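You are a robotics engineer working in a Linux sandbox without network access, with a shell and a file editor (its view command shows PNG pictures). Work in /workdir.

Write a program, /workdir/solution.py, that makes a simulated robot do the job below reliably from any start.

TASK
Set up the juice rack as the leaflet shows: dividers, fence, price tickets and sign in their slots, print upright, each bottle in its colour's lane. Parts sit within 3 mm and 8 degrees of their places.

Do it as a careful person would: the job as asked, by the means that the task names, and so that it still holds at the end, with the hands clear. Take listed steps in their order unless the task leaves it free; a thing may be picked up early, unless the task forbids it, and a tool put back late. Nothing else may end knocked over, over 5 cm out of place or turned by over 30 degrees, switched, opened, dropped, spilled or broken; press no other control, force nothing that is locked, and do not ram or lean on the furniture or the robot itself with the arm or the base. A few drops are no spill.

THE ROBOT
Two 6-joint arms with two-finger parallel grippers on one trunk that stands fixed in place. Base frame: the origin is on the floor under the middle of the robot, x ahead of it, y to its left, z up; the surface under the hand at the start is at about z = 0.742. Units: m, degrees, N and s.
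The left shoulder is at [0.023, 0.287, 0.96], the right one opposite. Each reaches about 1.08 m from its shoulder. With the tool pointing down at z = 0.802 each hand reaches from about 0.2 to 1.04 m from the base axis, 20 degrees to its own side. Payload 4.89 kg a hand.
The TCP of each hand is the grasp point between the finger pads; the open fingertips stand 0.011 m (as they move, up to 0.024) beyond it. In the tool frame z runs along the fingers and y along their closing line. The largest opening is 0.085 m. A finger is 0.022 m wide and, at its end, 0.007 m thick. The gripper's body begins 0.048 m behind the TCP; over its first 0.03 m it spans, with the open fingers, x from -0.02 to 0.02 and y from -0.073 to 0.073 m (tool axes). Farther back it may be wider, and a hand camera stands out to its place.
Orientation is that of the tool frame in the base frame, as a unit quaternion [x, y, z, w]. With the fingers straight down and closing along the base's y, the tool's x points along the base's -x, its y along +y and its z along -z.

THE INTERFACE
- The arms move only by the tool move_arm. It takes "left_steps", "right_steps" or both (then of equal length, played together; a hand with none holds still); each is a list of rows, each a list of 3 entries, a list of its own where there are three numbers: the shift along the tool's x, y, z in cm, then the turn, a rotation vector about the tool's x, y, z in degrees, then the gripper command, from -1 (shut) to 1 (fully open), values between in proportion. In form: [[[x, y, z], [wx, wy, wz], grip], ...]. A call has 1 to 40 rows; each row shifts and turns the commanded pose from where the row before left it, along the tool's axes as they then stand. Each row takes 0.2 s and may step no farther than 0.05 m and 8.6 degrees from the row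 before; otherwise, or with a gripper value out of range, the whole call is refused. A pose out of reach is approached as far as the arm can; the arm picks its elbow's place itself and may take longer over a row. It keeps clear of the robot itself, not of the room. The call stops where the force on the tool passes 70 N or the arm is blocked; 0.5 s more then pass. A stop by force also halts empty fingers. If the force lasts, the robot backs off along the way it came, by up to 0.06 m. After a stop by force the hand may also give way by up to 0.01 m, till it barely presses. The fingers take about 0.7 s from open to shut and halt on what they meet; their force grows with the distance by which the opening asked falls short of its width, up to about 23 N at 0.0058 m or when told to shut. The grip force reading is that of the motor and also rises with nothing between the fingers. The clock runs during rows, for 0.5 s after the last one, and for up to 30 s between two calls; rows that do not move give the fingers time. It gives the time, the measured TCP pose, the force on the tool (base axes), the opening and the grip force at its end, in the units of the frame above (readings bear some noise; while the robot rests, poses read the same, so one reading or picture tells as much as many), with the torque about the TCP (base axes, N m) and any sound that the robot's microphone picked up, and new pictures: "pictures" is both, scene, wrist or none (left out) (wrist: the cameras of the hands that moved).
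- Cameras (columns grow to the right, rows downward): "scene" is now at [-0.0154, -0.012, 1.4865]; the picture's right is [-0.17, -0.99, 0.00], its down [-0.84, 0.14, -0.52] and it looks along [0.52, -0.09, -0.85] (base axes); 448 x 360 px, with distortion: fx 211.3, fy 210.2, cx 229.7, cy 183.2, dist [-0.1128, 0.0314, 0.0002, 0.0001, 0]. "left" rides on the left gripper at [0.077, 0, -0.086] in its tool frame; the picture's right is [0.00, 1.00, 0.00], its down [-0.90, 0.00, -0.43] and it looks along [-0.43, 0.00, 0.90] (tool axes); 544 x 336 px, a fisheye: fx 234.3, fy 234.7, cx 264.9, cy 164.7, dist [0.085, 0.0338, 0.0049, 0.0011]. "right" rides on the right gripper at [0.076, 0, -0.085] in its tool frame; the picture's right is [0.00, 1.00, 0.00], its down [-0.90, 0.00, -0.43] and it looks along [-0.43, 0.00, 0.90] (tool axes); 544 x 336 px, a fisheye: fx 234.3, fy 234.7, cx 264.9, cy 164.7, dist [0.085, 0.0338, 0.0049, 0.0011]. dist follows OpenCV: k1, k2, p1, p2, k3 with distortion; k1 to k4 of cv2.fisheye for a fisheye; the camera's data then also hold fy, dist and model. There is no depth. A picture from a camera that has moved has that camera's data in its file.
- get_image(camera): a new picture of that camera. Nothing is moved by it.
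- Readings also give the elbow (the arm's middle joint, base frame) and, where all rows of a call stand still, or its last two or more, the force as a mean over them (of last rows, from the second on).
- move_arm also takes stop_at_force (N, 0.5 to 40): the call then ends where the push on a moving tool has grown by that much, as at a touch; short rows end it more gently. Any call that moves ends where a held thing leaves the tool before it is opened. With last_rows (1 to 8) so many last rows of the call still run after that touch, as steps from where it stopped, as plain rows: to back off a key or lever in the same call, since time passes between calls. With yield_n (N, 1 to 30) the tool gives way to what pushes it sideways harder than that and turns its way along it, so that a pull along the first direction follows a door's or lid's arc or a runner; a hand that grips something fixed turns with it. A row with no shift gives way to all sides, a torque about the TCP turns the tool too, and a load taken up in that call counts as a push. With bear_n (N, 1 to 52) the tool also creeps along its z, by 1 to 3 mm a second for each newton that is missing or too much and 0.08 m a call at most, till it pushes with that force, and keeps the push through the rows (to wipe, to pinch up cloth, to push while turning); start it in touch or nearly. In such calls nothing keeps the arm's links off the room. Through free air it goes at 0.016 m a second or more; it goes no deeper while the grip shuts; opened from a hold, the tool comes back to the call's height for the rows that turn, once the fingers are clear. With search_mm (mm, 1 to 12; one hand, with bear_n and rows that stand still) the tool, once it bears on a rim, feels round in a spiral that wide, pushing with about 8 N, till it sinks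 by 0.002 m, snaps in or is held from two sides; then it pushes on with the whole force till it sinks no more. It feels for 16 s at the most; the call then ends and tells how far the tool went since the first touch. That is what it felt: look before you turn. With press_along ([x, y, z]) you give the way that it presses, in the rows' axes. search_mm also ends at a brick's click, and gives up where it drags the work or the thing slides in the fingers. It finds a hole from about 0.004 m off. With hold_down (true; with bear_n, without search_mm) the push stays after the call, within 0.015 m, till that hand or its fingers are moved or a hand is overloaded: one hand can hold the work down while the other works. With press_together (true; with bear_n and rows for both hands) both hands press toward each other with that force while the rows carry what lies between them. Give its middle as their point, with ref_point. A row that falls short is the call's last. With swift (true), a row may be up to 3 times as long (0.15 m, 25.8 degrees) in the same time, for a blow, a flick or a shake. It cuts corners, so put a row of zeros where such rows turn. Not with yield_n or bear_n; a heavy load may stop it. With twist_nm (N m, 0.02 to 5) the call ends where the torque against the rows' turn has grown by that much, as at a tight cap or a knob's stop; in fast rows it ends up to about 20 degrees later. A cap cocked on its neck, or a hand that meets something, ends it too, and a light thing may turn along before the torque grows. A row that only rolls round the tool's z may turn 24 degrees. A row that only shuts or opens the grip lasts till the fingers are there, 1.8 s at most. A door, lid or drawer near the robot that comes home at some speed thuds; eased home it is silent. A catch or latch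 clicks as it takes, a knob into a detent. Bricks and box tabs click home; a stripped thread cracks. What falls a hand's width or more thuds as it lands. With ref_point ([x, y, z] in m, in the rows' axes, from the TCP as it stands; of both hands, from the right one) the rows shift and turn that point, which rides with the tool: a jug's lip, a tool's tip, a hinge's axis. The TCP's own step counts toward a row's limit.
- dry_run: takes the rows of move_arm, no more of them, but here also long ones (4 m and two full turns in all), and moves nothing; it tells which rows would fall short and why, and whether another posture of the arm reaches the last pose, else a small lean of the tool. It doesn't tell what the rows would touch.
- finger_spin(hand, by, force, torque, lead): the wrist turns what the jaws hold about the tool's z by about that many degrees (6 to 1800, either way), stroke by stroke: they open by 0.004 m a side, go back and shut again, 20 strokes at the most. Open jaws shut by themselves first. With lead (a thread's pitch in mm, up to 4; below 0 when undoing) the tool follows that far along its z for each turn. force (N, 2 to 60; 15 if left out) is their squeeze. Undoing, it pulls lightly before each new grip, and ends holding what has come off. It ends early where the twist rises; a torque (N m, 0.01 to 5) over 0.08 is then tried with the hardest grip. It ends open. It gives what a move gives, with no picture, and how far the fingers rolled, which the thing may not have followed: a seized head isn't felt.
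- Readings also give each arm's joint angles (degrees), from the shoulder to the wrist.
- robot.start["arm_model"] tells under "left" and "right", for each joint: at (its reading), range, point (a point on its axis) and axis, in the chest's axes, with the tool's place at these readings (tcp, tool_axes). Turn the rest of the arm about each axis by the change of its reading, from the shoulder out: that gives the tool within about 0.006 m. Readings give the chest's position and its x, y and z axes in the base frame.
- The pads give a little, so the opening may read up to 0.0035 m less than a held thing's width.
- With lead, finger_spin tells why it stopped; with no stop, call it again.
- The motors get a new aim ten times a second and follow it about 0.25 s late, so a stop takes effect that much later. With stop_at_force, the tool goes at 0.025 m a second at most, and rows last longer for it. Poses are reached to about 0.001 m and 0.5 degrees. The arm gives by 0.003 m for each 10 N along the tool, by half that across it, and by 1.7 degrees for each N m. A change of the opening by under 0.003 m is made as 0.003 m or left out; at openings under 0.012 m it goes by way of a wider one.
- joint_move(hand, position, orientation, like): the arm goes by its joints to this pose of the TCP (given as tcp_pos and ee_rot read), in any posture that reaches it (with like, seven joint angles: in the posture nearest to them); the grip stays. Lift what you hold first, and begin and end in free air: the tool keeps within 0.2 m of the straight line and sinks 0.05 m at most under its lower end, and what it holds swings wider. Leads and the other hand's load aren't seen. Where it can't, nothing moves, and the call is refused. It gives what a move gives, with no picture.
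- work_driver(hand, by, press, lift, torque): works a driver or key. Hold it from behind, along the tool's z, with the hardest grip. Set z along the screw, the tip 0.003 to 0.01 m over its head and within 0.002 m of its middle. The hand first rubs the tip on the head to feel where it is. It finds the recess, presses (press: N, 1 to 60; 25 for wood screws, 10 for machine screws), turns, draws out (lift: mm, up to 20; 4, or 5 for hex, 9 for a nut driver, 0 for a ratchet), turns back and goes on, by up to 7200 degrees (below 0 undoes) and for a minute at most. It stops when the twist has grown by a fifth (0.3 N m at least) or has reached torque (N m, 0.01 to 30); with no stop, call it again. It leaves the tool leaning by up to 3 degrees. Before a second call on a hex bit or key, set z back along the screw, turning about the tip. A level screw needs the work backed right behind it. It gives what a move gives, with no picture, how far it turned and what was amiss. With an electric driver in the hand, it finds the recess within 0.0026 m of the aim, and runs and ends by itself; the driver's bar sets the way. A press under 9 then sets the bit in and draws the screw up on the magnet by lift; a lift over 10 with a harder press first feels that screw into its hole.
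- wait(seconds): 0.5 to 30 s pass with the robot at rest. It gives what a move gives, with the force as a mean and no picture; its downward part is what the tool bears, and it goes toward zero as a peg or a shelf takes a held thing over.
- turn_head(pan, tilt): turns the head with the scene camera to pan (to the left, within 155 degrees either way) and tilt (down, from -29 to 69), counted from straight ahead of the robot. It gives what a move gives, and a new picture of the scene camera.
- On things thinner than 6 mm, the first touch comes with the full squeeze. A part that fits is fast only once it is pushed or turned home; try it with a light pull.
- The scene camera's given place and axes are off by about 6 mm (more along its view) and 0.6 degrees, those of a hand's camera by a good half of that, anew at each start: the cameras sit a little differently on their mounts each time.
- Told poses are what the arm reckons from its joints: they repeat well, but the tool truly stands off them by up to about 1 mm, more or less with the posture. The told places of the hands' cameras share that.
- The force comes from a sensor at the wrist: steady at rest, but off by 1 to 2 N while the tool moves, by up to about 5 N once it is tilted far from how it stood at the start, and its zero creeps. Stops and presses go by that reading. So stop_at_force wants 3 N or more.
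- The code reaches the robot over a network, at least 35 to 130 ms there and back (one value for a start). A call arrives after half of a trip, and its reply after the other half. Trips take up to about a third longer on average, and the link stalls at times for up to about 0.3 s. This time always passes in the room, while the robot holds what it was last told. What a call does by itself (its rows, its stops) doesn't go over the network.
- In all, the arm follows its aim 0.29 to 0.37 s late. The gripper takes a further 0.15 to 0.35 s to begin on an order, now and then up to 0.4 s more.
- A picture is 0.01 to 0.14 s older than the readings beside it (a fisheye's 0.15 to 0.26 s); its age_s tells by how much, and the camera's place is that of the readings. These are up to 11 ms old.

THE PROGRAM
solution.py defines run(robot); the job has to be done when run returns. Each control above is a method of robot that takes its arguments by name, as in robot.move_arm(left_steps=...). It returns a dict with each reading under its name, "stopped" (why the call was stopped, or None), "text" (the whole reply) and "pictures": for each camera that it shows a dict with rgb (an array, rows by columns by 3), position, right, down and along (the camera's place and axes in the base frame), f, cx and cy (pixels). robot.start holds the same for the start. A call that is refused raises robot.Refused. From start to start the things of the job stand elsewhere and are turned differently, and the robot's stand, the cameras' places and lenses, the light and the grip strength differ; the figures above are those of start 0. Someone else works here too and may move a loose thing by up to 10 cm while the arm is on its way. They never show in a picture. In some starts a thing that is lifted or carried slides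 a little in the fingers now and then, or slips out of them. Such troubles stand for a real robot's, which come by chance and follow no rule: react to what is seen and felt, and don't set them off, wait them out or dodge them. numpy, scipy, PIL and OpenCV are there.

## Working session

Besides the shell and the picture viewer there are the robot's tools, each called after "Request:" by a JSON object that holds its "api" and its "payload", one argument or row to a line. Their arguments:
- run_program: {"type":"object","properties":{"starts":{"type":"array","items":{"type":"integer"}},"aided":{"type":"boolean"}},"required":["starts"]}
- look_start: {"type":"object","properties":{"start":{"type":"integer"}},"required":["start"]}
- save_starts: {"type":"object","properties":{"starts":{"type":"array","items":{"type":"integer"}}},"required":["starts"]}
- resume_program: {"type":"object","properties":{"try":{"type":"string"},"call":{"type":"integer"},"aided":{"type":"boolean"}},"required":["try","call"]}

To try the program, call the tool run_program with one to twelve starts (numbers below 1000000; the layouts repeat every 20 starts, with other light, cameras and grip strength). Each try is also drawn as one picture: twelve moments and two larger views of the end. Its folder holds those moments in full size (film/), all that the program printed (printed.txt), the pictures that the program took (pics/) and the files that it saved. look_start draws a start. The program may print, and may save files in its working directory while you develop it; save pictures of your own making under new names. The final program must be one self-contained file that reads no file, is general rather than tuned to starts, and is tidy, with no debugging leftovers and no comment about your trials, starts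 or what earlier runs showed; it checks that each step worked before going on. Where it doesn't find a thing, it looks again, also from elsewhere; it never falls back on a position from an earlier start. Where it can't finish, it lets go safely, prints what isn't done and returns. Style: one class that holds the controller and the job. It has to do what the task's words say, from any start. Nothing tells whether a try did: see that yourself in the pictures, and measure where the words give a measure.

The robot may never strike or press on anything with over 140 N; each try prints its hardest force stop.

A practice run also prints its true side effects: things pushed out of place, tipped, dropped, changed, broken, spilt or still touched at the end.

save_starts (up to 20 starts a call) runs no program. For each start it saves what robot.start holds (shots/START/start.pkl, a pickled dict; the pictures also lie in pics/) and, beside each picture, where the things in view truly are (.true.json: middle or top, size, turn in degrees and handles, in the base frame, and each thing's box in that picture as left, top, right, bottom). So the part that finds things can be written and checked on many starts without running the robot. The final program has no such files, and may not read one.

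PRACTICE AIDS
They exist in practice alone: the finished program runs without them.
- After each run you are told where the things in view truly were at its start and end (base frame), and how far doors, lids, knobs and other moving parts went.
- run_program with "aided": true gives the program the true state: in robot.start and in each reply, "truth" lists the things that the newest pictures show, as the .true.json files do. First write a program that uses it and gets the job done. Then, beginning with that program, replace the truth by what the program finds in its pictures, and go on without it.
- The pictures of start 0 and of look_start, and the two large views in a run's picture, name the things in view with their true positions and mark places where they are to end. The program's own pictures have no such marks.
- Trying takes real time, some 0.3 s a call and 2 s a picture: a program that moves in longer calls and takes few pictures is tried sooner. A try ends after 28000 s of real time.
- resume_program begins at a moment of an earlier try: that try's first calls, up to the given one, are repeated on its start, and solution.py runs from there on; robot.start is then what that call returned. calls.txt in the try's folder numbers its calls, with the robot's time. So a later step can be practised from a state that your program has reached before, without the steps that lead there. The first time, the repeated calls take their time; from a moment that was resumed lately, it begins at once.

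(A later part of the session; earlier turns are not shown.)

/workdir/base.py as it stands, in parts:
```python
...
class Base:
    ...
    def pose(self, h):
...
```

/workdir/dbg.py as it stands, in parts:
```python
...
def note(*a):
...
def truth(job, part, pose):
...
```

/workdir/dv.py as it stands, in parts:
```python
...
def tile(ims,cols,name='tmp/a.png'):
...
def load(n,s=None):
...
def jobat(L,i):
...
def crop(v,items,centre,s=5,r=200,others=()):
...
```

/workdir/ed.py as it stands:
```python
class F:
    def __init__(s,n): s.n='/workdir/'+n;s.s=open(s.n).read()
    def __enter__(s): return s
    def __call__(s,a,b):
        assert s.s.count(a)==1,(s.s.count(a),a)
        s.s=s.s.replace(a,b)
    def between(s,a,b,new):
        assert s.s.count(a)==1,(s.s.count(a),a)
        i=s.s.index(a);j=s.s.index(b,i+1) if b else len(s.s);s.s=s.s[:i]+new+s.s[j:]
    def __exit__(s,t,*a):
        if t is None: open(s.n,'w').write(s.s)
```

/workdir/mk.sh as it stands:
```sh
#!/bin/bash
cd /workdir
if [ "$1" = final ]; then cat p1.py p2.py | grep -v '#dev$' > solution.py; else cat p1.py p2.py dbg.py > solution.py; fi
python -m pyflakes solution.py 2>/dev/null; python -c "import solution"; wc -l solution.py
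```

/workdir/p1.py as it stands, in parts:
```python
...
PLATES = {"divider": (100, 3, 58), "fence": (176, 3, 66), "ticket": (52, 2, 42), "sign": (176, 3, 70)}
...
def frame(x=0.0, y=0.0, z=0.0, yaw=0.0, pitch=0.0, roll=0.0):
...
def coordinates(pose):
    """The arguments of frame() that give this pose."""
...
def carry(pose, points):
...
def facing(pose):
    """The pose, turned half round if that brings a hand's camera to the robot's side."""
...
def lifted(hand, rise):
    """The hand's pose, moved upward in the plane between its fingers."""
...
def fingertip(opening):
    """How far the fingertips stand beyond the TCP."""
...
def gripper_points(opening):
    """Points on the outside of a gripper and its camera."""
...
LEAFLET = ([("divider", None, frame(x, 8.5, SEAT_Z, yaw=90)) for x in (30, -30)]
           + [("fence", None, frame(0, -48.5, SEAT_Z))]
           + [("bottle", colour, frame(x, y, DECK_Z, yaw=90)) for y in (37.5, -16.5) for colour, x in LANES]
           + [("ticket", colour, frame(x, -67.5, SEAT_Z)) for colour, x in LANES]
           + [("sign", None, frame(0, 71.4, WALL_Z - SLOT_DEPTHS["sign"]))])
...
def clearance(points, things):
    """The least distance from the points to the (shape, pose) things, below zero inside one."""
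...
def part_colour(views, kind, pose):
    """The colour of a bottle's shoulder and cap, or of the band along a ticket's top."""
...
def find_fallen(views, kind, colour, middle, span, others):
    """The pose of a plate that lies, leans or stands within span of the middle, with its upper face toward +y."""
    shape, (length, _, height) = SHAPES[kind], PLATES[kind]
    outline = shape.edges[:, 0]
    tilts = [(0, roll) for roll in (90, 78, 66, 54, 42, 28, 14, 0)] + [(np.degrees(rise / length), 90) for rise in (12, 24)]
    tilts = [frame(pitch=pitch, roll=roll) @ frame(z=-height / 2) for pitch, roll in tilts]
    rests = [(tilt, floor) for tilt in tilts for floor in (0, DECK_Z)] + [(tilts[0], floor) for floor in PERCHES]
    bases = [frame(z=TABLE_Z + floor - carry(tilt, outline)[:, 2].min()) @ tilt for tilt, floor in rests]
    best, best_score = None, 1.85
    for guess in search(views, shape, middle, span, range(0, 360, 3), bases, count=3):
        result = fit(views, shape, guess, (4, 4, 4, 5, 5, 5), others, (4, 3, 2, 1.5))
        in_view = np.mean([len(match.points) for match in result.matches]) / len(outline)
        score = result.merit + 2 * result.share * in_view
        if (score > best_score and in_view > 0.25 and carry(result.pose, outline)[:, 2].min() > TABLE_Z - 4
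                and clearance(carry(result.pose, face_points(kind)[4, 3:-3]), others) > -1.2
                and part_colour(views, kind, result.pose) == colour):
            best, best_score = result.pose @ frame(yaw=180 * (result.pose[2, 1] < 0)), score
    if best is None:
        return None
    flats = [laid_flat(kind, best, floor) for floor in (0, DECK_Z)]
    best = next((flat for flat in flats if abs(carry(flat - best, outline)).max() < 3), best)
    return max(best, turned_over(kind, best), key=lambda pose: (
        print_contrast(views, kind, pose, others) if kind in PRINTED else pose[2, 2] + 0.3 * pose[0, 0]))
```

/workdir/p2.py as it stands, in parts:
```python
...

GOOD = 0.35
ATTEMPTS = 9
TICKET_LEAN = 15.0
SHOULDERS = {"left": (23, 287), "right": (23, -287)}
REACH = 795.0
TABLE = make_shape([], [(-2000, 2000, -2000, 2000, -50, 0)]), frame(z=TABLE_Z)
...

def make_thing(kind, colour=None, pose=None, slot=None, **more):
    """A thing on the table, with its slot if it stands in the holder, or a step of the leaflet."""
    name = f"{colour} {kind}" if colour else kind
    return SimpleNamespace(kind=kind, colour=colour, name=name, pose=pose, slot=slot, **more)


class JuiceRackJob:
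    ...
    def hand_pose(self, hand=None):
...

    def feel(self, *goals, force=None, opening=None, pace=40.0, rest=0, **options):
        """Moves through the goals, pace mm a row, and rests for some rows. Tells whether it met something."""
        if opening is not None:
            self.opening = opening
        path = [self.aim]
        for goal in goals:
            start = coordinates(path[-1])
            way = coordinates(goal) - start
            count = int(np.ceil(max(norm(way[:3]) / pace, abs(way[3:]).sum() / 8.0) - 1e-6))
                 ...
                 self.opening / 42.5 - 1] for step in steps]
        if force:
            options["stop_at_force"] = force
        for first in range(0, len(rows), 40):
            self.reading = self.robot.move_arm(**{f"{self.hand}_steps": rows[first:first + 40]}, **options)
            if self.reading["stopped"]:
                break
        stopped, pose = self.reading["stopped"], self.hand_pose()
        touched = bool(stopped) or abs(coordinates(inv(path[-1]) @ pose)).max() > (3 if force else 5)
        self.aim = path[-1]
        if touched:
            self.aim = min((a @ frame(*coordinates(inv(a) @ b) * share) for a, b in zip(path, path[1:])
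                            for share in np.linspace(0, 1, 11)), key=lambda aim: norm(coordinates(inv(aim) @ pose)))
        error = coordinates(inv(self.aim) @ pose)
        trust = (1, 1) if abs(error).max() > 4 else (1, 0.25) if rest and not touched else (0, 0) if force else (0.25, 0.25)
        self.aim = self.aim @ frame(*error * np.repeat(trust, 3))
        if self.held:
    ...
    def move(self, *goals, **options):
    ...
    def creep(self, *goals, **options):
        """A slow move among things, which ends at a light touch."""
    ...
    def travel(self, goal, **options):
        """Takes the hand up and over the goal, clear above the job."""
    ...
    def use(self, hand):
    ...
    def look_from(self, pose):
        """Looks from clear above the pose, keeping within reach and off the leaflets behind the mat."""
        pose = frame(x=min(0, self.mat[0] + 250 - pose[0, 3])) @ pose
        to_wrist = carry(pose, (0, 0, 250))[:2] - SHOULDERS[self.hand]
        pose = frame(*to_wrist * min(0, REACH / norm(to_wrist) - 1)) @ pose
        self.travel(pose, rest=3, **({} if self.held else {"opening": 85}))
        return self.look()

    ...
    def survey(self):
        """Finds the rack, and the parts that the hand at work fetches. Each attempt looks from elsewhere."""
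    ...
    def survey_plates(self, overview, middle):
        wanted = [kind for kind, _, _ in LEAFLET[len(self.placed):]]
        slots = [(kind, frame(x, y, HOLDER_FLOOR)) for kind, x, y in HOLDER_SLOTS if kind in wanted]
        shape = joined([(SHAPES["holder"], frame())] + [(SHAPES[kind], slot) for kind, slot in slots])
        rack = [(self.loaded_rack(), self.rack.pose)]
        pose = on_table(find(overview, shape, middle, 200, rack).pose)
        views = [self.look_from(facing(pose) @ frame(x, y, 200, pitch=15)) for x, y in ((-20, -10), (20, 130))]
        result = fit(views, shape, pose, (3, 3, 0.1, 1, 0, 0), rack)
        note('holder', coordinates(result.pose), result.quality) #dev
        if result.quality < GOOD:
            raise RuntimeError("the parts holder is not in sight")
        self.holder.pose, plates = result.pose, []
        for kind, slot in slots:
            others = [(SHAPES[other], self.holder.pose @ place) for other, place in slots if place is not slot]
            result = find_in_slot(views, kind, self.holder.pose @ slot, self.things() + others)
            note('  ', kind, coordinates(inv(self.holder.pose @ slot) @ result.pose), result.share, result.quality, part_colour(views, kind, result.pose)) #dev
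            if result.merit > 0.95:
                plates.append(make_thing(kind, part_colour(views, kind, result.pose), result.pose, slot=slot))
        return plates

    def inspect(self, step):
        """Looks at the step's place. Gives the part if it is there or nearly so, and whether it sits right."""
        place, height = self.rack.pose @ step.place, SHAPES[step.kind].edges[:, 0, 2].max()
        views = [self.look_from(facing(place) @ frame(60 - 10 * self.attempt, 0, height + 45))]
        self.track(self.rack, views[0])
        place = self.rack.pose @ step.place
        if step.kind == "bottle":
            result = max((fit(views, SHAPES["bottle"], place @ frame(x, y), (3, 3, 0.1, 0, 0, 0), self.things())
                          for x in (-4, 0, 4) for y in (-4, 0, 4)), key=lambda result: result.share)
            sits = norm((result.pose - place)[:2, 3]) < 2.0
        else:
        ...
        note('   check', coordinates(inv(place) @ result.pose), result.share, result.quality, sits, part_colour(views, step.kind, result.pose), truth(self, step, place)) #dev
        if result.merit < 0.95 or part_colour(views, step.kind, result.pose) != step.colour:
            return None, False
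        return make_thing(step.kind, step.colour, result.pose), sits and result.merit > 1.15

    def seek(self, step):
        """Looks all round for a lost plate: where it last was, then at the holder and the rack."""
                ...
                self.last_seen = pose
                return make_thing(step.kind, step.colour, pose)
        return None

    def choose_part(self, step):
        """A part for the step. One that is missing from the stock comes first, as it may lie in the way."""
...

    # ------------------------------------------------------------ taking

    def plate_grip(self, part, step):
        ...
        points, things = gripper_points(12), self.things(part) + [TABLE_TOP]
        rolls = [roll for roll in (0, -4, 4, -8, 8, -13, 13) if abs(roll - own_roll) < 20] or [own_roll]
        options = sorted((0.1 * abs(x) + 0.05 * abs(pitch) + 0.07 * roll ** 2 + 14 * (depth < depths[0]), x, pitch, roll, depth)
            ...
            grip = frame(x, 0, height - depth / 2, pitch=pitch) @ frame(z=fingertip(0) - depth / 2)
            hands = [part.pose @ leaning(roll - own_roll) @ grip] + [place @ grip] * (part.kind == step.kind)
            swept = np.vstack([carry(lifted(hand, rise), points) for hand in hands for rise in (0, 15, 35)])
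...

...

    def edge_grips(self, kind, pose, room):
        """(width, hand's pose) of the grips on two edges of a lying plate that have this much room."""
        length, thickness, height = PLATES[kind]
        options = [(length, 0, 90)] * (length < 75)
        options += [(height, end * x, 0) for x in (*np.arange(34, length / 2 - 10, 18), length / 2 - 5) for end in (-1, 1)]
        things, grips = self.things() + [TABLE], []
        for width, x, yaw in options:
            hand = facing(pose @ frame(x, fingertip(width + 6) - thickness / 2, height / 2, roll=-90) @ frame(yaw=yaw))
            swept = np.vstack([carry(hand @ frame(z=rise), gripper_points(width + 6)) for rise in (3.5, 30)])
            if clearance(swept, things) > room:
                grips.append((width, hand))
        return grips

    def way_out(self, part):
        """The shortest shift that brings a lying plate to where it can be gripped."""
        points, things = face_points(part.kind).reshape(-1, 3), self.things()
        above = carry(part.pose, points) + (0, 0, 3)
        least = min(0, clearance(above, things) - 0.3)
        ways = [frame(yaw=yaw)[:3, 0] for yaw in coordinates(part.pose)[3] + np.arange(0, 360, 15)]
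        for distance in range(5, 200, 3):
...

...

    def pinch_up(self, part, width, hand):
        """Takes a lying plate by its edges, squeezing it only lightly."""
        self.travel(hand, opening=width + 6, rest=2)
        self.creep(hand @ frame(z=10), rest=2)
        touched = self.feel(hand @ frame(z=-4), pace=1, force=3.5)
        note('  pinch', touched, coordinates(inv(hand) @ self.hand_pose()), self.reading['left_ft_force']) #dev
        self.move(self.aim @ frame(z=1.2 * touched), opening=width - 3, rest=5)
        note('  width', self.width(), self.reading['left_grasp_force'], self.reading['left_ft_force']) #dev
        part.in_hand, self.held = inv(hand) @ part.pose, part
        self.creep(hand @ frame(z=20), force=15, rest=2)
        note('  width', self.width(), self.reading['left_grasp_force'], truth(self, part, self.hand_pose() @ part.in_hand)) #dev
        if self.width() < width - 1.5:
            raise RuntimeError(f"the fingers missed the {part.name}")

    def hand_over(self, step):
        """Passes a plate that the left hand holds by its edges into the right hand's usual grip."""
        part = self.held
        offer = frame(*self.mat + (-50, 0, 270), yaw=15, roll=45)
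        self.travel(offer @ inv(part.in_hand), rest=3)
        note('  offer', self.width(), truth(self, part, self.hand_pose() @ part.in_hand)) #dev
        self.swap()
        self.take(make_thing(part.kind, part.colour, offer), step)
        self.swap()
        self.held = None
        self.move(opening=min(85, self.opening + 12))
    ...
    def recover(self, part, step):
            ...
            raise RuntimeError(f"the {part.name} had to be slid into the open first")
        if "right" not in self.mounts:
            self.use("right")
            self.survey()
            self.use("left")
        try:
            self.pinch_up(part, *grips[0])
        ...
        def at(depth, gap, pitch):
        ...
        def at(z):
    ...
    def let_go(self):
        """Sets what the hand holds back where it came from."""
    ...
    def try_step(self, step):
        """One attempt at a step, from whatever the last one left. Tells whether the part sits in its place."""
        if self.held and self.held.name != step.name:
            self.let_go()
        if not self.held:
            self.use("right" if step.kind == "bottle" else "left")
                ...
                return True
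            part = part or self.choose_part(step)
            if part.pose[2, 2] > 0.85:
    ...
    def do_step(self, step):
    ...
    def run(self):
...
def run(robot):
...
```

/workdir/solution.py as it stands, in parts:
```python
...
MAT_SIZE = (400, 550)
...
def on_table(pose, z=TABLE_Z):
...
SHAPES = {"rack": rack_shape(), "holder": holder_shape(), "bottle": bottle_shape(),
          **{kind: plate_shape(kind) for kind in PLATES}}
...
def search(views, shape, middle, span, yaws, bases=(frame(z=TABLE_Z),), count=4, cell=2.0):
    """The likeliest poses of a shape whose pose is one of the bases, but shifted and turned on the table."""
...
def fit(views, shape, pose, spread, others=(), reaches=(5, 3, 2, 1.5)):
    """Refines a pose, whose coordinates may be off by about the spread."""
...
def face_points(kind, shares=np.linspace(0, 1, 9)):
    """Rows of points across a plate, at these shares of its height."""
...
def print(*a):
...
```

```bash
cd /workdir && cp p1.py tmp/p1_v22.py && cp p2.py tmp/p2_v22.py && python - <<'E'
from ed import F
with F('p2.py') as r:
    # G: looks may fall short
    r('''    def feel(self, *goals, force=None, opening=None, pace=40.0, rest=0, **options):''',
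      '''    def feel(self, *goals, force=None, opening=None, pace=40.0, rest=0, exact=True, **options):''')
    r('''        touched = bool(stopped) or abs(coordinates(inv(path[-1]) @ pose)).max() > (3 if force else 5)''',
      '''        touched = bool(stopped) or (exact and abs(coordinates(inv(path[-1]) @ pose)).max() > (3 if force else 5))''')
    r('''        self.travel(pose, rest=3, **({} if self.held else {"opening": 85}))''',
      '''        self.travel(pose, rest=3, exact=False, **({} if self.held else {"opening": 85}))''')
    # B: doubtful spares
    r('''def make_thing(kind, colour=None, pose=None, slot=None, **more):''','''def make_thing(kind, colour=None, pose=None, slot=None, sure=True, **more):''')
    r('''pose=pose, slot=slot, **more)''','''pose=pose, slot=slot, sure=sure, **more)''')
    r('''                plates.append(make_thing(kind, part_colour(views, kind, result.pose), result.pose, slot=slot))''',
      '''                colour = part_colour(views, kind, result.pose)
                plates.append(make_thing(kind, colour, result.pose, slot, sure=result.merit > SURE))''')
    r('''            if result.merit > 0.95:
''','''            if result.merit > LIKELY:
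''')
    r('''        if result.merit < 0.95 or part_colour(views, step.kind, result.pose) != step.colour:
            return None, False
        return make_thing(step.kind, step.colour, result.pose), sits and result.merit > 1.15''',
'''        if result.merit < LIKELY or part_colour(views, step.kind, result.pose) != step.colour:
            return None, False
        part = make_thing(step.kind, step.colour, result.pose, sure=result.merit > SURE)
        return part, sits and part.sure''')
    r('''GOOD = 0.35
''','''# The least quality of a fit that is relied on, and the merits at which a part is likely or sure to be there.
GOOD, LIKELY, SURE = 0.3, 0.95, 1.17
''')
    r.between('''    def choose_part(self, step):''','''    # ------------------------------------------------------------ taking''','''    def choose_part(self, step, seen):
        """A part for the step. One that is seen at its place or is astray comes first, as it may be in the way."""
        parts = [part for part in (seen, *self.stock) if part and part.name == step.name]
        needed = sum((kind, colour) == (step.kind, step.colour) for kind, colour, _ in LEAFLET[len(self.placed):])
        if sum(part.sure for part in parts) < needed and self.attempt and step.kind in PLATES:
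            self.stock = [part for part in self.stock if part.sure or part.name != step.name]
            parts = self.seek(step) + parts
        if not parts:
            raise RuntimeError(f"no {step.name} is in sight")
        return parts[0]

''')
    r('''                return make_thing(step.kind, step.colour, pose)
        return None
''','''                return [make_thing(step.kind, step.colour, pose)]
        return []
''')
    r('''            part = part or self.choose_part(step)''','''            part = self.choose_part(step, part)''')
    # F: props keep their lean
    r('''        rolls = [roll for roll in (0, -4, 4, -8, 8, -13, 13) if abs(roll - own_roll) < 20] or [own_roll]''',
      '''        wanted = part.kind == step.kind
        rolls = [roll for roll in (0, -4, 4, -8, 8, -13, 13) if wanted and abs(roll - own_roll) < 20] or [own_roll]''')
    r('''[place @ grip] * (part.kind == step.kind)''','''[place @ grip] * wanted''')
    # A: pitched pinch
    r.between('''    def edge_grips(self''','''    def way_out(''','''    def edge_grips(self, kind, pose, room):
        """(width, hand's pose) of the grips on two edges of a lying plate that have this much room.

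        The hand leans, so that a corner of each finger reaches right down beside the plate.
        """
        length, thickness, height = PLATES[kind]
        spots = [(length, 0, 90)] * (length < 75)
        spots += [(height, end * x, 90 - 90 * end) for x in (*np.arange(34, length / 2 - 12, 18), length / 2 - 12)
                  for end in (-1, 1)]
        things, grips = self.things() + [TABLE], []
        for width, x, yaw in spots:
            spot = pose @ frame(x, -thickness / 2, height / 2, roll=-90) @ frame(yaw=yaw)
            hand = facing(spot @ frame(11, pitch=PINCH_LEAN) @ frame(-11, 0, fingertip(width + 6)))
            swept = np.vstack([carry(hand, gripper_points(width + 6)) + rise * pose[:3, 1] for rise in (3.5, 30)])
            if clearance(swept, things) > room:
                grips.append((width, hand))
        return grips

''')
    r.between('''    def pinch_up(self''','''    def hand_over(''','''    def pinch_up(self, part, width, hand):
        """Takes a lying plate by its edges, squeezing it only lightly."""
        def above(rise):
            return frame(*rise * part.pose[:3, 1]) @ hand

        self.travel(above(12), opening=width + 6, rest=2)
        self.creep(above(12), above(8), rest=2)
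        for _ in range(2):
            touched = self.feel(above(-4), pace=1, force=3.5)
            note('  pinch', touched, coordinates(inv(hand) @ self.hand_pose()), self.reading['left_ft_force']) #dev
            if (self.hand_pose() - hand)[:3, 3] @ part.pose[:3, 1] < 1.5:
                break
        else:
            raise RuntimeError(f"the fingers did not get down beside the {part.name}")
        self.move(lifted(self.aim, 0.2), opening=width - 3.5, rest=5)
        note('  width', self.width(), self.reading['left_grasp_force'], self.reading['left_ft_force']) #dev
        part.in_hand = inv(self.hand_pose()) @ part.pose
        self.creep(above(20), force=25, rest=3)
        note('  width', self.width(), self.reading['left_grasp_force'], truth(self, part, self.hand_pose() @ part.in_hand)) #dev
        if self.width() < width - 1.8:
            raise RuntimeError(f"the fingers missed the {part.name}")
        self.held = part

''')
    r('''TICKET_LEAN = 15.0
''','''TICKET_LEAN = PINCH_LEAN = 15.0
''')
    # C: calibrate both first
    r('''        if "right" not in self.mounts:
            self.use("right")
            self.survey()
            self.use("left")
''','')
    r('''        if self.held and self.held.name != step.name:
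            self.let_go()
''','''        for hand in SHOULDERS.keys() - self.mounts.keys() and [h for h in ("right", "left") if h not in self.mounts]:
            self.use(hand)
            self.survey()
        if self.held and self.held.name != step.name:
            self.let_go()
''')
E
grep -n "def try_step" -A16 p2.py
```

```text
546:    def try_step(self, step):
547-        """One attempt at a step, from whatever the last one left. Tells whether the part sits in its place."""
548-        for hand in SHOULDERS.keys() - self.mounts.keys() and [h for h in ("right", "left") if h not in self.mounts]:
549-            self.use(hand)
550-            self.survey()
551-        if self.held and self.held.name != step.name:
552-            self.let_go()
553-        if not self.held:
554-            self.use("right" if step.kind == "bottle" else "left")
555-        if self.attempt or self.hand not in self.mounts:
556-            self.survey()
557-        if not self.held:
558-            part, sits = self.inspect(step) if step.begun else (None, False)
559-            if sits:
560-                return True
561-            part = self.choose_part(step, part)
562-            if part.pose[2, 2] > 0.85:
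```

```bash
cd /workdir && python - <<'E'
from ed import F
with F('p2.py') as r:
    r('''        self.creep(above(20), force=25, rest=3)
''','''        stopped = self.feel(above(20), force=25, pace=5, rest=3)
''')
    r('''        if self.width() < width - 1.8:
            raise''','''        if stopped or self.width() < width - 1.8:
            self.move(opening=width + 6)
            raise''')
    r('''"right", self.hand_pose("right"), 85.0, None
        self.idle = "left", self.hand_pose("left"), 85.0, None''','''"left", self.hand_pose("left"), 85.0, None
        self.idle = "right", self.hand_pose("right"), 85.0, None''')
    r.between('''    def try_step(self''','''        if self.held and self.held.name != step.name''','''    def do_step(self, step):
        """Brings a part into its place, going on from whatever an earlier attempt left."""
''')
    r('''        if self.attempt or self.hand not in self.mounts:
''','''        if self.attempt:
''')
    r('''            if sits:
                return True
''','''            if sits:
                return
''')
    r.between('''        return self.inspect(step)[1]''','''    def run(self):''','''        if not self.inspect(step)[1]:
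            raise RuntimeError("it is not seen sitting in its place")

    def retry(self, name, action, *arguments):
        for self.attempt in range(ATTEMPTS):
            try:
                return action(*arguments)
            except RuntimeError as trouble:
                print(f"{name}: {trouble}")
        raise RuntimeError(f"{ATTEMPTS} attempts at the {name} failed")

''')
    r('''            for step in steps:
                self.do_step(step)
''','''            for hand in ("right", "left"):
                self.use(hand)
                self.retry("survey", self.survey)
            for step in steps:
                self.retry(step.name, self.do_step, step)
                self.placed.append(step)
''')
    r.between('''    def way_out(''','''            for way in ways:
''','''    def way_out(self, part, tried):
        """The shortest shift that brings a lying plate to where it can be gripped, but none tried from here."""
        def off_mat(point):
            return (abs(point - self.mat)[:2] - np.divide(MAT_SIZE, 2) + (45, 5)).max()

        points, things = face_points(part.kind).reshape(-1, 3), self.things()
        above = carry(part.pose, points) + (0, 0, 3)
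        least, farthest = min(0, clearance(above, things) - 0.3), max(0, off_mat(above.mean(0))) + 15
        ways = [frame(yaw=yaw)[:3, 0] for yaw in coordinates(part.pose)[3] + np.arange(0, 360, 15)]
        for start, shift in tried:
            if norm(above.mean(0) - start) < 0.4 * norm(shift):
                ways = [way for way in ways if way @ shift < 0.6 * norm(shift)]
        for distance in range(5, 200, 3):
            ways = [way for way in ways if clearance(above + way * distance, things) > least
                    and off_mat(above.mean(0) + way * distance) < farthest]
''')
    r('''                    return way * (distance + 2)
''','''                    tried.append((above.mean(0), way * (distance + 2)))
                    return tried[-1][1]
''')
    r('''        raise RuntimeError(f"the {part.name} lies where''','''        tried.clear()
        raise RuntimeError(f"the {part.name} lies where''')
    r('self.way_out(part))','self.way_out(part, step.slides))')
    r('pinches=0)','pinches=0, slides=[])')
    r('ATTEMPTS = 9','ATTEMPTS = 12')
E
./mk.sh; python - <<'E'
import os;os.chdir('/workdir')
from dv import *
import solution as S
L=load(22,11);j=jobat(L,139);V=[at(L,i)[0] for i in (133,135,137,139)]
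T=[t for e in L[125:140] for t in e[2].get('truth',[]) if 'fence' in t['name']][-1];print(T)
c=np.array(T['centre'])*1000;P=frame(*c,T['yaw'])@frame(z=-33);oth=j.things()
r=fit(V,SHAPES['fence'],P,(4,4,4,5,5,5),oth,(4,3,2,1.5));iv=np.mean([len(m.points) for m in r.matches])/len(SHAPES['fence'].edges)
print(coordinates(r.pose),r.share,r.quality,iv,r.merit+2*r.share*iv)
mid=on_table(j.last_seen,758)[:3,3];print(mid)
for z in (742,752,758):
  for roll in (0,14):
    for g in search(V,SHAPES['fence'],mid,120,range(0,360,3),[frame(z=z,roll=roll)],3):
        r=fit(V,SHAPES['fence'],g,(4,4,4,5,5,5),oth,(4,3,2,1.5));print(coordinates(g),coordinates(r.pose),round(r.share,2),round(r.quality,2))
E
```

```text
1212 solution.py
{'name': 'clear fence', 'centre': [0.451, 0.125, 0.791], 'size': [0.176, 0.003, 0.066], 'yaw': 0.0, 'tilt': 0, 'foot_top_z': [0.758, 0.824]}
[449.93 124.23 757.49  -0.23  -0.26  -1.19] 0.7610837438423645 0.7029178237829314 0.41290983606557374 2.092519495429544
[506.   47.7 758. ]
[540.   -2.3 742.   93.    0.    0. ] [540.11  -1.06 739.63  96.15  -0.3   -0.37] 0.48 0.05
[542.  -12.3 742.  102.    0.    0. ] [538.81 -13.24 740.6   99.63  -0.44   2.72] 0.27 0.23
[480.  -12.3 742.   99.    0.    0. ] [472.59 -14.96 739.83  96.53   0.71   7.15] 0.57 0.57
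[558.   -8.3 742.  -81.    0.   14. ] [550.55 -13.4  740.59 -83.68  -0.81   8.28] 0.55 0.36
[468.  -40.3 742.   96.   -0.   14. ] [469.31 -41.05 740.81  96.24  -0.17  12.54] 0.64 0.37
[ 484.    69.7  742.  -162.    -0.    14. ] [ 483.04   66.94  743.03 -163.15   -1.33   15.98] 0.11 0.08
[540.   -6.3 752.   96.    0.    0. ] [540.14  -6.54 750.47  96.67  -1.13  -0.04] 0.31 0.22
[ 492.    73.7  752.  -168.     0.     0. ] [ 494.57   69.54  753.04 -169.39    2.58    3.75] 0.16 0.07
[482.  -12.3 752.   96.    0.    0. ] [481.29 -14.75 744.13  95.26   2.05  -0.14] 0.35 0.32
[488.   81.7 752.   21.    0.   14. ] [490.25  81.03 751.08  22.55  -1.34  12.96] 0.11 0.1
[556.   -4.3 752.  -81.    0.   14. ] [549.29  -5.92 751.22 -82.84   0.43   7.93] 0.32 0.29
[492.   73.7 752.   15.    0.   14. ] [493.15  68.71 749.25  15.19   0.46   9.62] 0.12 0.09
[484.  -12.3 758.   99.    0.    0. ] [480.84 -14.27 753.94  96.14   1.8    2.5 ] 0.29 0.05
[542.  -32.3 758.   96.    0.    0. ] [540.43 -33.21 755.46  95.67   1.6    0.84] 0.34 0.18
[538.   -6.3 758.   99.    0.    0. ] [535.71  -8.55 754.28  95.92   1.93   2.84] 0.34 0.24
[502.   67.7 758.    6.    0.   14. ] [503.22  67.69 756.06   6.02  -1.54  13.25] 0.23 0.08
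[480.  -14.3 758.   96.   -0.   14. ] [480.74 -13.94 758.92  97.     1.14  13.87] 0.27 0.13
[506.   49.7 758.   18.    0.   14. ] [503.44  49.96 758.01  17.95  -0.91  14.74] 0.15 0.1
```

```bash
cd /workdir && python - <<'E'
from ed import F
with F('p1.py') as r:
    r('np.full(len(group), 1 / len(group))','np.full(len(group), 1 / max(30, len(group)))')
E
./mk.sh; cat t10.py | head -30; python - <<'E'
import os;os.chdir('/workdir')
from dv import *
import solution as S
L=load(22,11);j=jobat(L,139)
for a in (133,141):
    V=[at(L,i)[0] for i in range(a,a+8,2)];mid=on_table(j.last_seen if a==133 else j.holder.pose,758)[:3,3]
    t=time.time();p=find_fallen(V,'fence',None,mid,120,j.things());print(None if p is None else coordinates(p),time.time()-t)
E
```

```text
1212 solution.py
from dv import *
from multiprocessing import Pool
D=pickle.load(open(os.environ.get('SET','tmp/drops.pkl'),'rb'))
def one(s):
    extra=[];out={}
    for k,d in enumerate(D):
        if d['s']!=s: continue
        kind=d['kind'];h=PLATES[kind][2];th=d['things']+extra
        r=out[k]=find_fallen(d['views'],kind,d['colour'],d['target'],110,th,(0,DECK_Z))
        if r:
            print(k,kind,d['t']['tilt'],round(r.merit,2),(carry(r.pose,(0,0,h/2))-np.array(d['t']['centre'])*1000).round(1),coordinates(r.pose)[3:].round(),*([round(print_contrast(d['views'],kind,p,th),3) for p in (r.pose,turned_over(kind,r.pose))] if kind in PRINTED else []),flush=True)
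            extra.append((SHAPES[kind],r.pose))
        else: print(k,kind,d['t']['tilt'],None,flush=True)
    return out
if __name__=='__main__':
    with Pool(2) as p: out=p.map(one,sorted({d['s'] for d in D}),1)
    pickle.dump({k:v for o in out for k,v in o.items()},open('tmp/t10.pkl','wb'))
None 20.358006715774536
[450.42 124.75 758.23 179.99   0.48   0.41] 19.53716731071472
```

```bash
cd /workdir && cat > t10.py <<'E'
from dv import *
from multiprocessing import Pool
D=pickle.load(open(os.environ.get('SET','tmp/drops.pkl'),'rb'))
def one(s):
    extra=[];out=[]
    for k,d in enumerate(D):
        if d['s']!=s: continue
        kind=d['kind'];h=PLATES[kind][2];th=d['things']+extra
        r=find_fallen(d['views'],kind,d['colour'],d['target'],110,th)
        if r is not None:
            out.append(f"{k}{kind[0]}{d['t']['tilt']}:{norm(carry(r,(0,0,h/2))-np.array(d['t']['centre'])*1000):.1f}");extra.append((SHAPES[kind],r))
        else: out.append(f"{k}{kind[0]}{d['t']['tilt']}:None")
    return ' '.join(out)
if __name__=='__main__':
    with Pool(2) as p: print(*p.map(one,sorted({d['s'] for d in D}),1),sep='\n')
E
OMP_NUM_THREADS=1 timeout 560 python t10.py; python - <<'E'
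import pickle;R=pickle.load(open('/workdir/tmp/t10.pkl','rb'));print([k for k,v in R.items() if v is None])
E
```

```text
0d56:1.1 1d56:0.8 2t87:1.2 3t15:None 4s78:1.1
19d110:1.3 20d90:0.6 21f5:None 22t0:1.1 23t90:0.7 24t90:0.9 25s90:2.5
26d90:0.6 27d90:0.8 28f91:None 29t17:None 30t117:0.8
31d9:None 32d0:96.5 33f47:0.9 34t90:0.4 35t90:1.2 36t0:45.9
5d56:1.3 6d88:2.0 7f88:None 8t90:2.6 9t88:1.5 10t90:1.5 11s14:2.8
12d90:1.1 13d7:0.8 14f7:None 15t81:1.2 16t0:None 17t90:0.7 18s0:4.4
[20, 21, 28, 29, 31, 7, 11, 13, 14, 18]
```

```bash
cd /workdir && OMP_NUM_THREADS=1 python - <<'E'
from dv import *
D=pickle.load(open('tmp/drops.pkl','rb'));ims=[]
for k in (3,16,36,7,28,29):
    d=D[k];print(k,d['t'],d['target']);c=np.array(d['t']['centre'])*1000
    for v in d['views'][:2]: ims.append(crop(v,[],c,2 if d['kind']=='fence' else 4,190))
tile(ims,4)
E
```

```text
3 {'name': 'pink price ticket', 'centre': [0.304, 0.123, 0.773], 'size': [0.052, 0.002, 0.042], 'yaw': -1.0, 'tilt': 15, 'foot_top_z': [0.746, 0.799]} [297.6 126.  762. ]
16 {'name': 'yellow price ticket', 'centre': [0.373, 0.165, 0.767], 'size': [0.052, 0.002, 0.042], 'yaw': 0.0, 'tilt': 0, 'foot_top_z': [0.746, 0.788]} [373.6 169.3 762. ]
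36 {'name': 'pink price ticket', 'centre': [0.329, 0.152, 0.779], 'size': [0.052, 0.002, 0.042], 'yaw': -3.0, 'tilt': 0, 'foot_top_z': [0.758, 0.8]} [331.2 152.4 762. ]
7 {'name': 'clear fence', 'centre': [0.487, 0.176, 0.766], 'size': [0.176, 0.003, 0.066], 'yaw': -5.0, 'tilt': 88, 'foot_top_z': [0.758, 0.774]} [484.5 211.5 762. ]
28 {'name': 'clear fence', 'centre': [0.477, 0.126, 0.762], 'size': [0.176, 0.003, 0.066], 'yaw': 3.0, 'tilt': 91, 'foot_top_z': [0.758, 0.765]} [481.5 115.9 762. ]
29 {'name': 'green price ticket', 'centre': [0.332, 0.106, 0.773], 'size': [0.052, 0.002, 0.042], 'yaw': 4.0, 'tilt': 17, 'foot_top_z': [0.746, 0.801]} [334.8 103.8 762. ]
```

View /workdir/tmp/a.png

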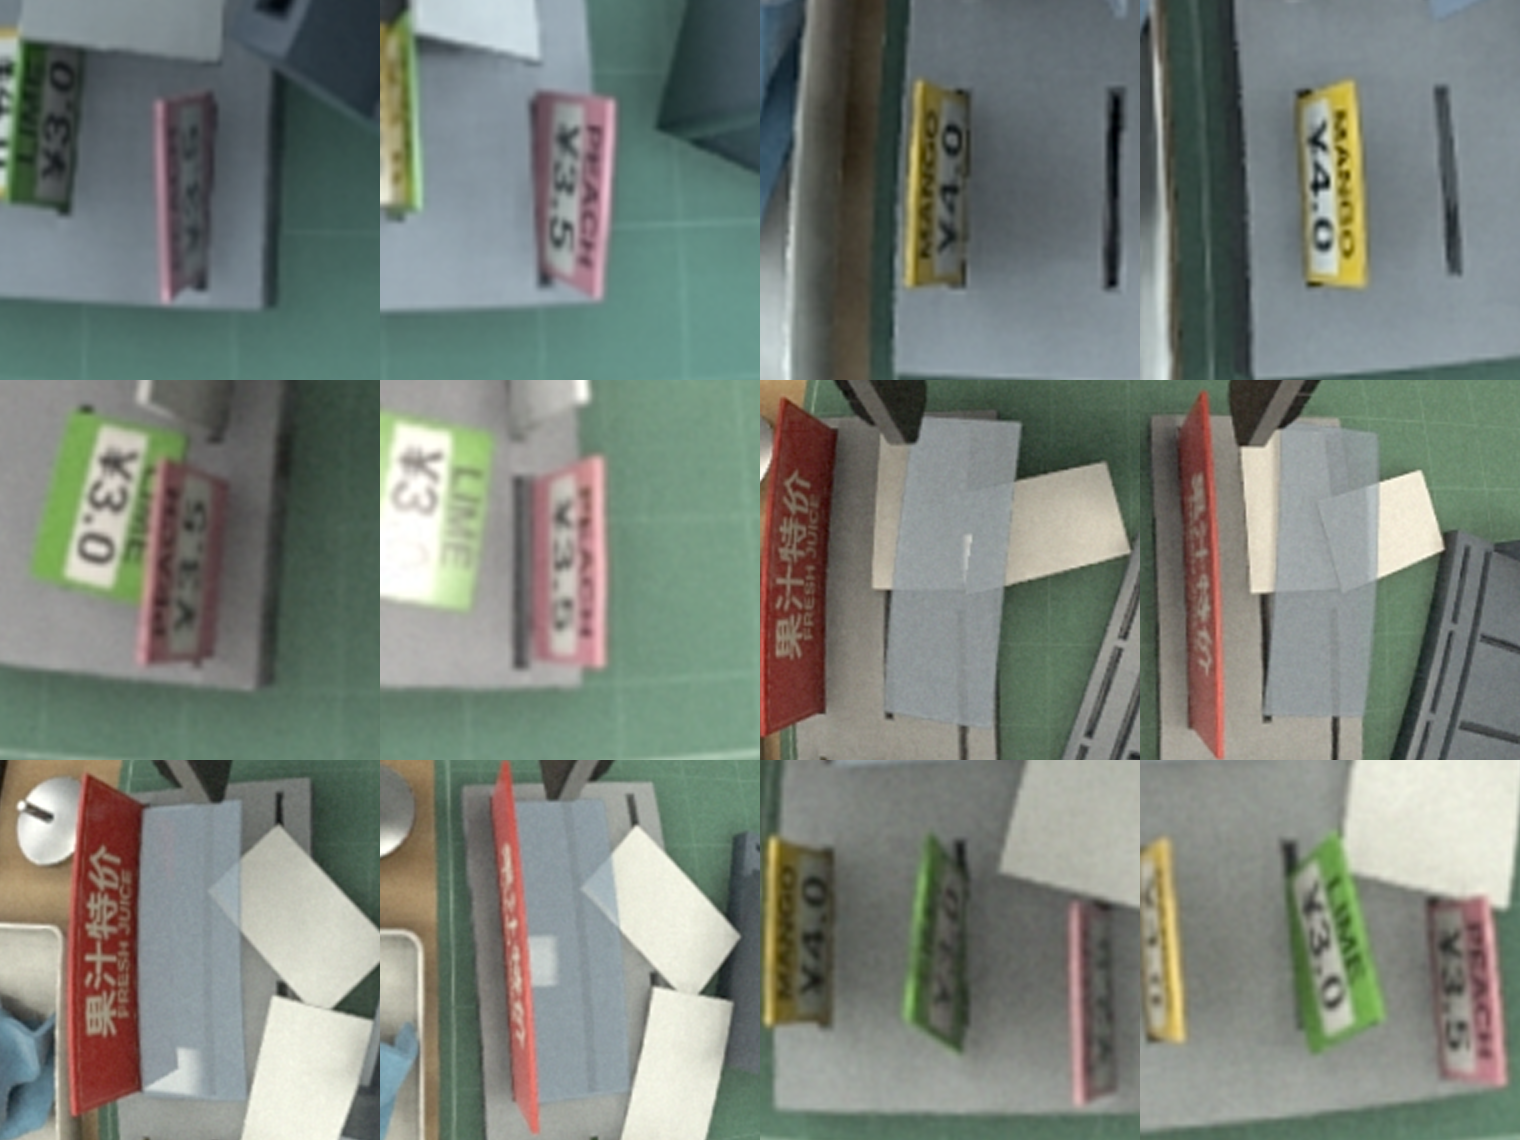

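```bash
cd /workdir && OMP_NUM_THREADS=1 python - <<'E'
from dv import *
D=pickle.load(open('tmp/drops.pkl','rb'))
for k in (36,16,22):
    d=D[k];T=d['t'];V=d['views'];oth=d['things'];sh=SHAPES['ticket']
    c=np.array(T['centre'])*1000;P=frame(*c,T['yaw'])@frame(z=-21)
    def rep(g):
        r=fit(V,sh,g,(4,4,4,5,5,5),oth,(4,3,2,1.5));iv=np.mean([len(m.points) for m in r.matches])/len(sh.edges)
        print(coordinates(g).round(),coordinates(r.pose).round(),round(r.share,2),round(r.quality,2),round(iv,2),round(r.merit+2*r.share*iv,2),part_colour(V,'ticket',r.pose))
    print(k,len(V));rep(P)
    for g in search(V,sh,d['target'],110,range(0,360,3),[frame(z=758),frame(z=742)],4): rep(g)
    p=find_fallen(V,'ticket',d['colour'],d['target'],110,oth)
    if p is not None: rep(p)
E
```

```text
36 4
[329. 152. 758.  -3.   0.   0.] [330. 154. 758.  -3.   0.   3.] 0.83 0.81 0.55 2.57 pink
[351. 244. 758.   0.   0.   0.] [351. 244. 755.  -4.  -2.  -1.] 0.43 0.39 0.5 1.24 None
[373. 262. 758.   0.   0.   0.] [375. 264. 759.  -4.  -1.   3.] 0.57 0.28 0.64 1.58 yellow
[387. 262. 758.   0.   0.   0.] [389. 264. 759.  -4.  -1.   3.] 0.57 0.37 0.56 1.58 None
[329. 152. 758.   0.   0.   0.] [330. 154. 758.  -3.   0.   3.] 0.83 0.81 0.55 2.55 pink
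[417.  54. 742.  87.   0.   0.] [419.  54. 741.  87.   1.  -5.] 0.47 0.36 0.49 1.28 None
[429.  54. 742. -87.   0.   0.] [425.  54. 744. -88.  -0.  -4.] 0.19 0.07 0.45 0.43 None
[269.  78. 742. -90.   0.   0.] [269.  77. 742. -90.   0.  -1.] 0.42 0.24 0.75 1.29 None
[269. 232. 742.  87.   0.   0.] [269. 235. 741.  90.  -0.   2.] 0.45 0.19 0.73 1.28 None
[351. 210. 759. -11.   0.  90.] [351. 210. 759. -11.  -1.  90.] 0.81 0.71 0.51 2.34 pink
16 4
[373. 165. 746.   0.   0.   0.] [373. 167. 746.  -1.  -1.   2.] 0.82 0.71 0.47 2.31 yellow
[370. 185. 758.   0.   0.   0.] [368. 185. 761.  -0.   0.  -1.] 0.49 0.17 0.69 1.35 None
[348. 183. 758.   0.   0.   0.] [348. 185. 760.  -0.  -2.   4.] 0.5 0.21 0.75 1.48 None
[390. 183. 758.   0.   0.   0.] [390. 185. 761.  -0.  -2.   4.] 0.44 0.17 0.65 1.18 None
[406. 183. 758.   0.   0.   0.] [408. 185. 761.  -0.  -0.   4.] 0.48 0.23 0.73 1.42 None
[398. 201. 742.   0.   0.   0.] [399. 202. 741.  -0.   0.  -4.] 0.43 0.06 0.75 1.13 None
[354.  73. 742.   0.   0.   0.] [353.  74. 744.   0.  -0.  -2.] 0.68 0.53 0.15 1.42 pink
[372. 167. 742. 180.   0.   0.] [374. 165. 742. 177.   2.   1.] 0.65 0.52 0.45 1.74 yellow
[358. 201. 742.   0.   0.   0.] [358. 202. 740.   1.  -3.  -3.] 0.45 0.1 0.69 1.17 None
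22 4
[386. 143. 758. -18.   0.   0.] [386. 142. 757. -19.  -0.  -1.] 0.85 0.74 0.6 2.62 green
[316. 235. 758.   0.   0.   0.] [317. 233. 756.  -0.  -2.  -4.] 0.51 0.25 0.62 1.39 None
[326. 211. 758.   0.   0.   0.] [324. 215. 747.   0.   1.   2.] 0.77 0.53 0.45 2.0 yellow
[386. 143. 758. 165.   0.   0.] [386. 142. 757. 161.   0.   1.] 0.87 0.81 0.6 2.74 green
[374. 107. 758.   0.   0.   0.] [374. 107. 758.  -0.   1.  -1.] 0.53 0.26 0.65 1.49 None
[324. 217. 742.   0.   0.   0.] [324. 214. 745.   0.   0.  -1.] 0.83 0.69 0.26 1.95 yellow
[312. 249. 742.   0.   0.   0.] [309. 251. 740.   0.   3.  -0.] 0.5 0.22 0.71 1.44 None
[290. 249. 742.   0.   0.   0.] [288. 251. 740.   0.   2.  -0.] 0.54 0.31 0.72 1.65 None
[282. 249. 742.   0.   0.   0.] [281. 251. 740.   1.   3.   1.] 0.41 0.28 0.73 1.28 None
[386. 142. 757. 161.   0.   1.] [386. 142. 757. 161.   0.   1.] 0.85 0.74 0.6 2.62 green
```

```bash
cd /workdir && sed -i 's/range(0, 360, 3), bases, count=3)/range(0, 360, 3), bases, count=5)/' p1.py && python - <<'E'
from dv import *
for d in sorted(glob.glob('runs/0*')):
    if not os.path.exists(d+'/log.pkl') or int(d[5:8])<11 or int(d[5:8]) in (18,19,20,23,24,25): continue
    L=pickle.load(open(d+'/log.pkl','rb'));g=None
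    for i,(n,kw,r,st) in enumerate(L):
        if n!='move_arm': continue
        h='left' if 'left_steps' in kw else 'right'
        if len(kw[h+'_steps'])==1 and kw[h+'_steps'][0][2]==-1: g=(r['time'],np.array(r[h+'_tcp_pos'])*1000,r[h+'_grip_width'])
        if r['stopped'] and 'left the tool' in r['stopped'] and kw[h+'_steps'][0][2]==-1:
            s=pickle.loads(st);print(d[5:],i,s['held'].kind if s.get('held') else None,'dt',round(r['time']-g[0],1),(np.array(r[h+'_tcp_pos'])*1000-g[1]).round(),r['stopped'][:18],len(kw[h+'_steps']))
E
```

```text
012_start4 226 sign dt 2.9 [ -1.   0. 109.] stopped in row 5 ( 22
013_start10 234 ticket dt 2.9 [-0. -0. 96.] stopped in row 4 ( 14
013_start11 87 bottle dt 2.9 [ 0. -0. 98.] stopped in row 4 ( 15
013_start16 38 divider dt 2.8 [-0.  0. 92.] stopped in row 4 ( 18
013_start16 214 ticket dt 2.6 [-1.  1. 85.] stopped in row 4 ( 24
013_start17 57 fence dt 3.2 [ -0.   1. 108.] stopped in row 5 ( 17
013_start5 194 ticket dt 1.7 [-0. -0. 15.] stopped in row 4 ( 4
013_start8 57 fence dt 3.0 [ -0.   0. 119.] stopped in row 5 ( 20
013_start9 38 divider dt 4.3 [  60. -111.  151.] stopped in row 14  15
016_start3 101 ticket dt 2.7 [-3. -6. 42.] stopped in row 2 ( 2
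017_start32 42 divider dt 10.2 [  62. -150.   63.] stopped in row 19  27
017_start38 23 divider dt 9.0 [-159. -140.   91.] stopped in row 13  27
022_start5 136 bottle dt 2.3 [ 1.  0. 19.] stopped in row 4 ( 4
022_start7 87 fence dt 3.1 [  0.  16. 108.] stopped in row 4 ( 21
022_start7 416 ticket dt 3.1 [-13.  -1. 101.] stopped in row 5 ( 13
```

```bash
cd /workdir && ./mk.sh; (echo "SEED=2;CHANCE=dict(divider=.35,fence=.5,ticket=.5,sign=.8,bottle=0);MODES=(.45,.3,.25)"; cat inj.py) >> solution.py; python -c "import solution"
```

```text
1212 solution.py
```

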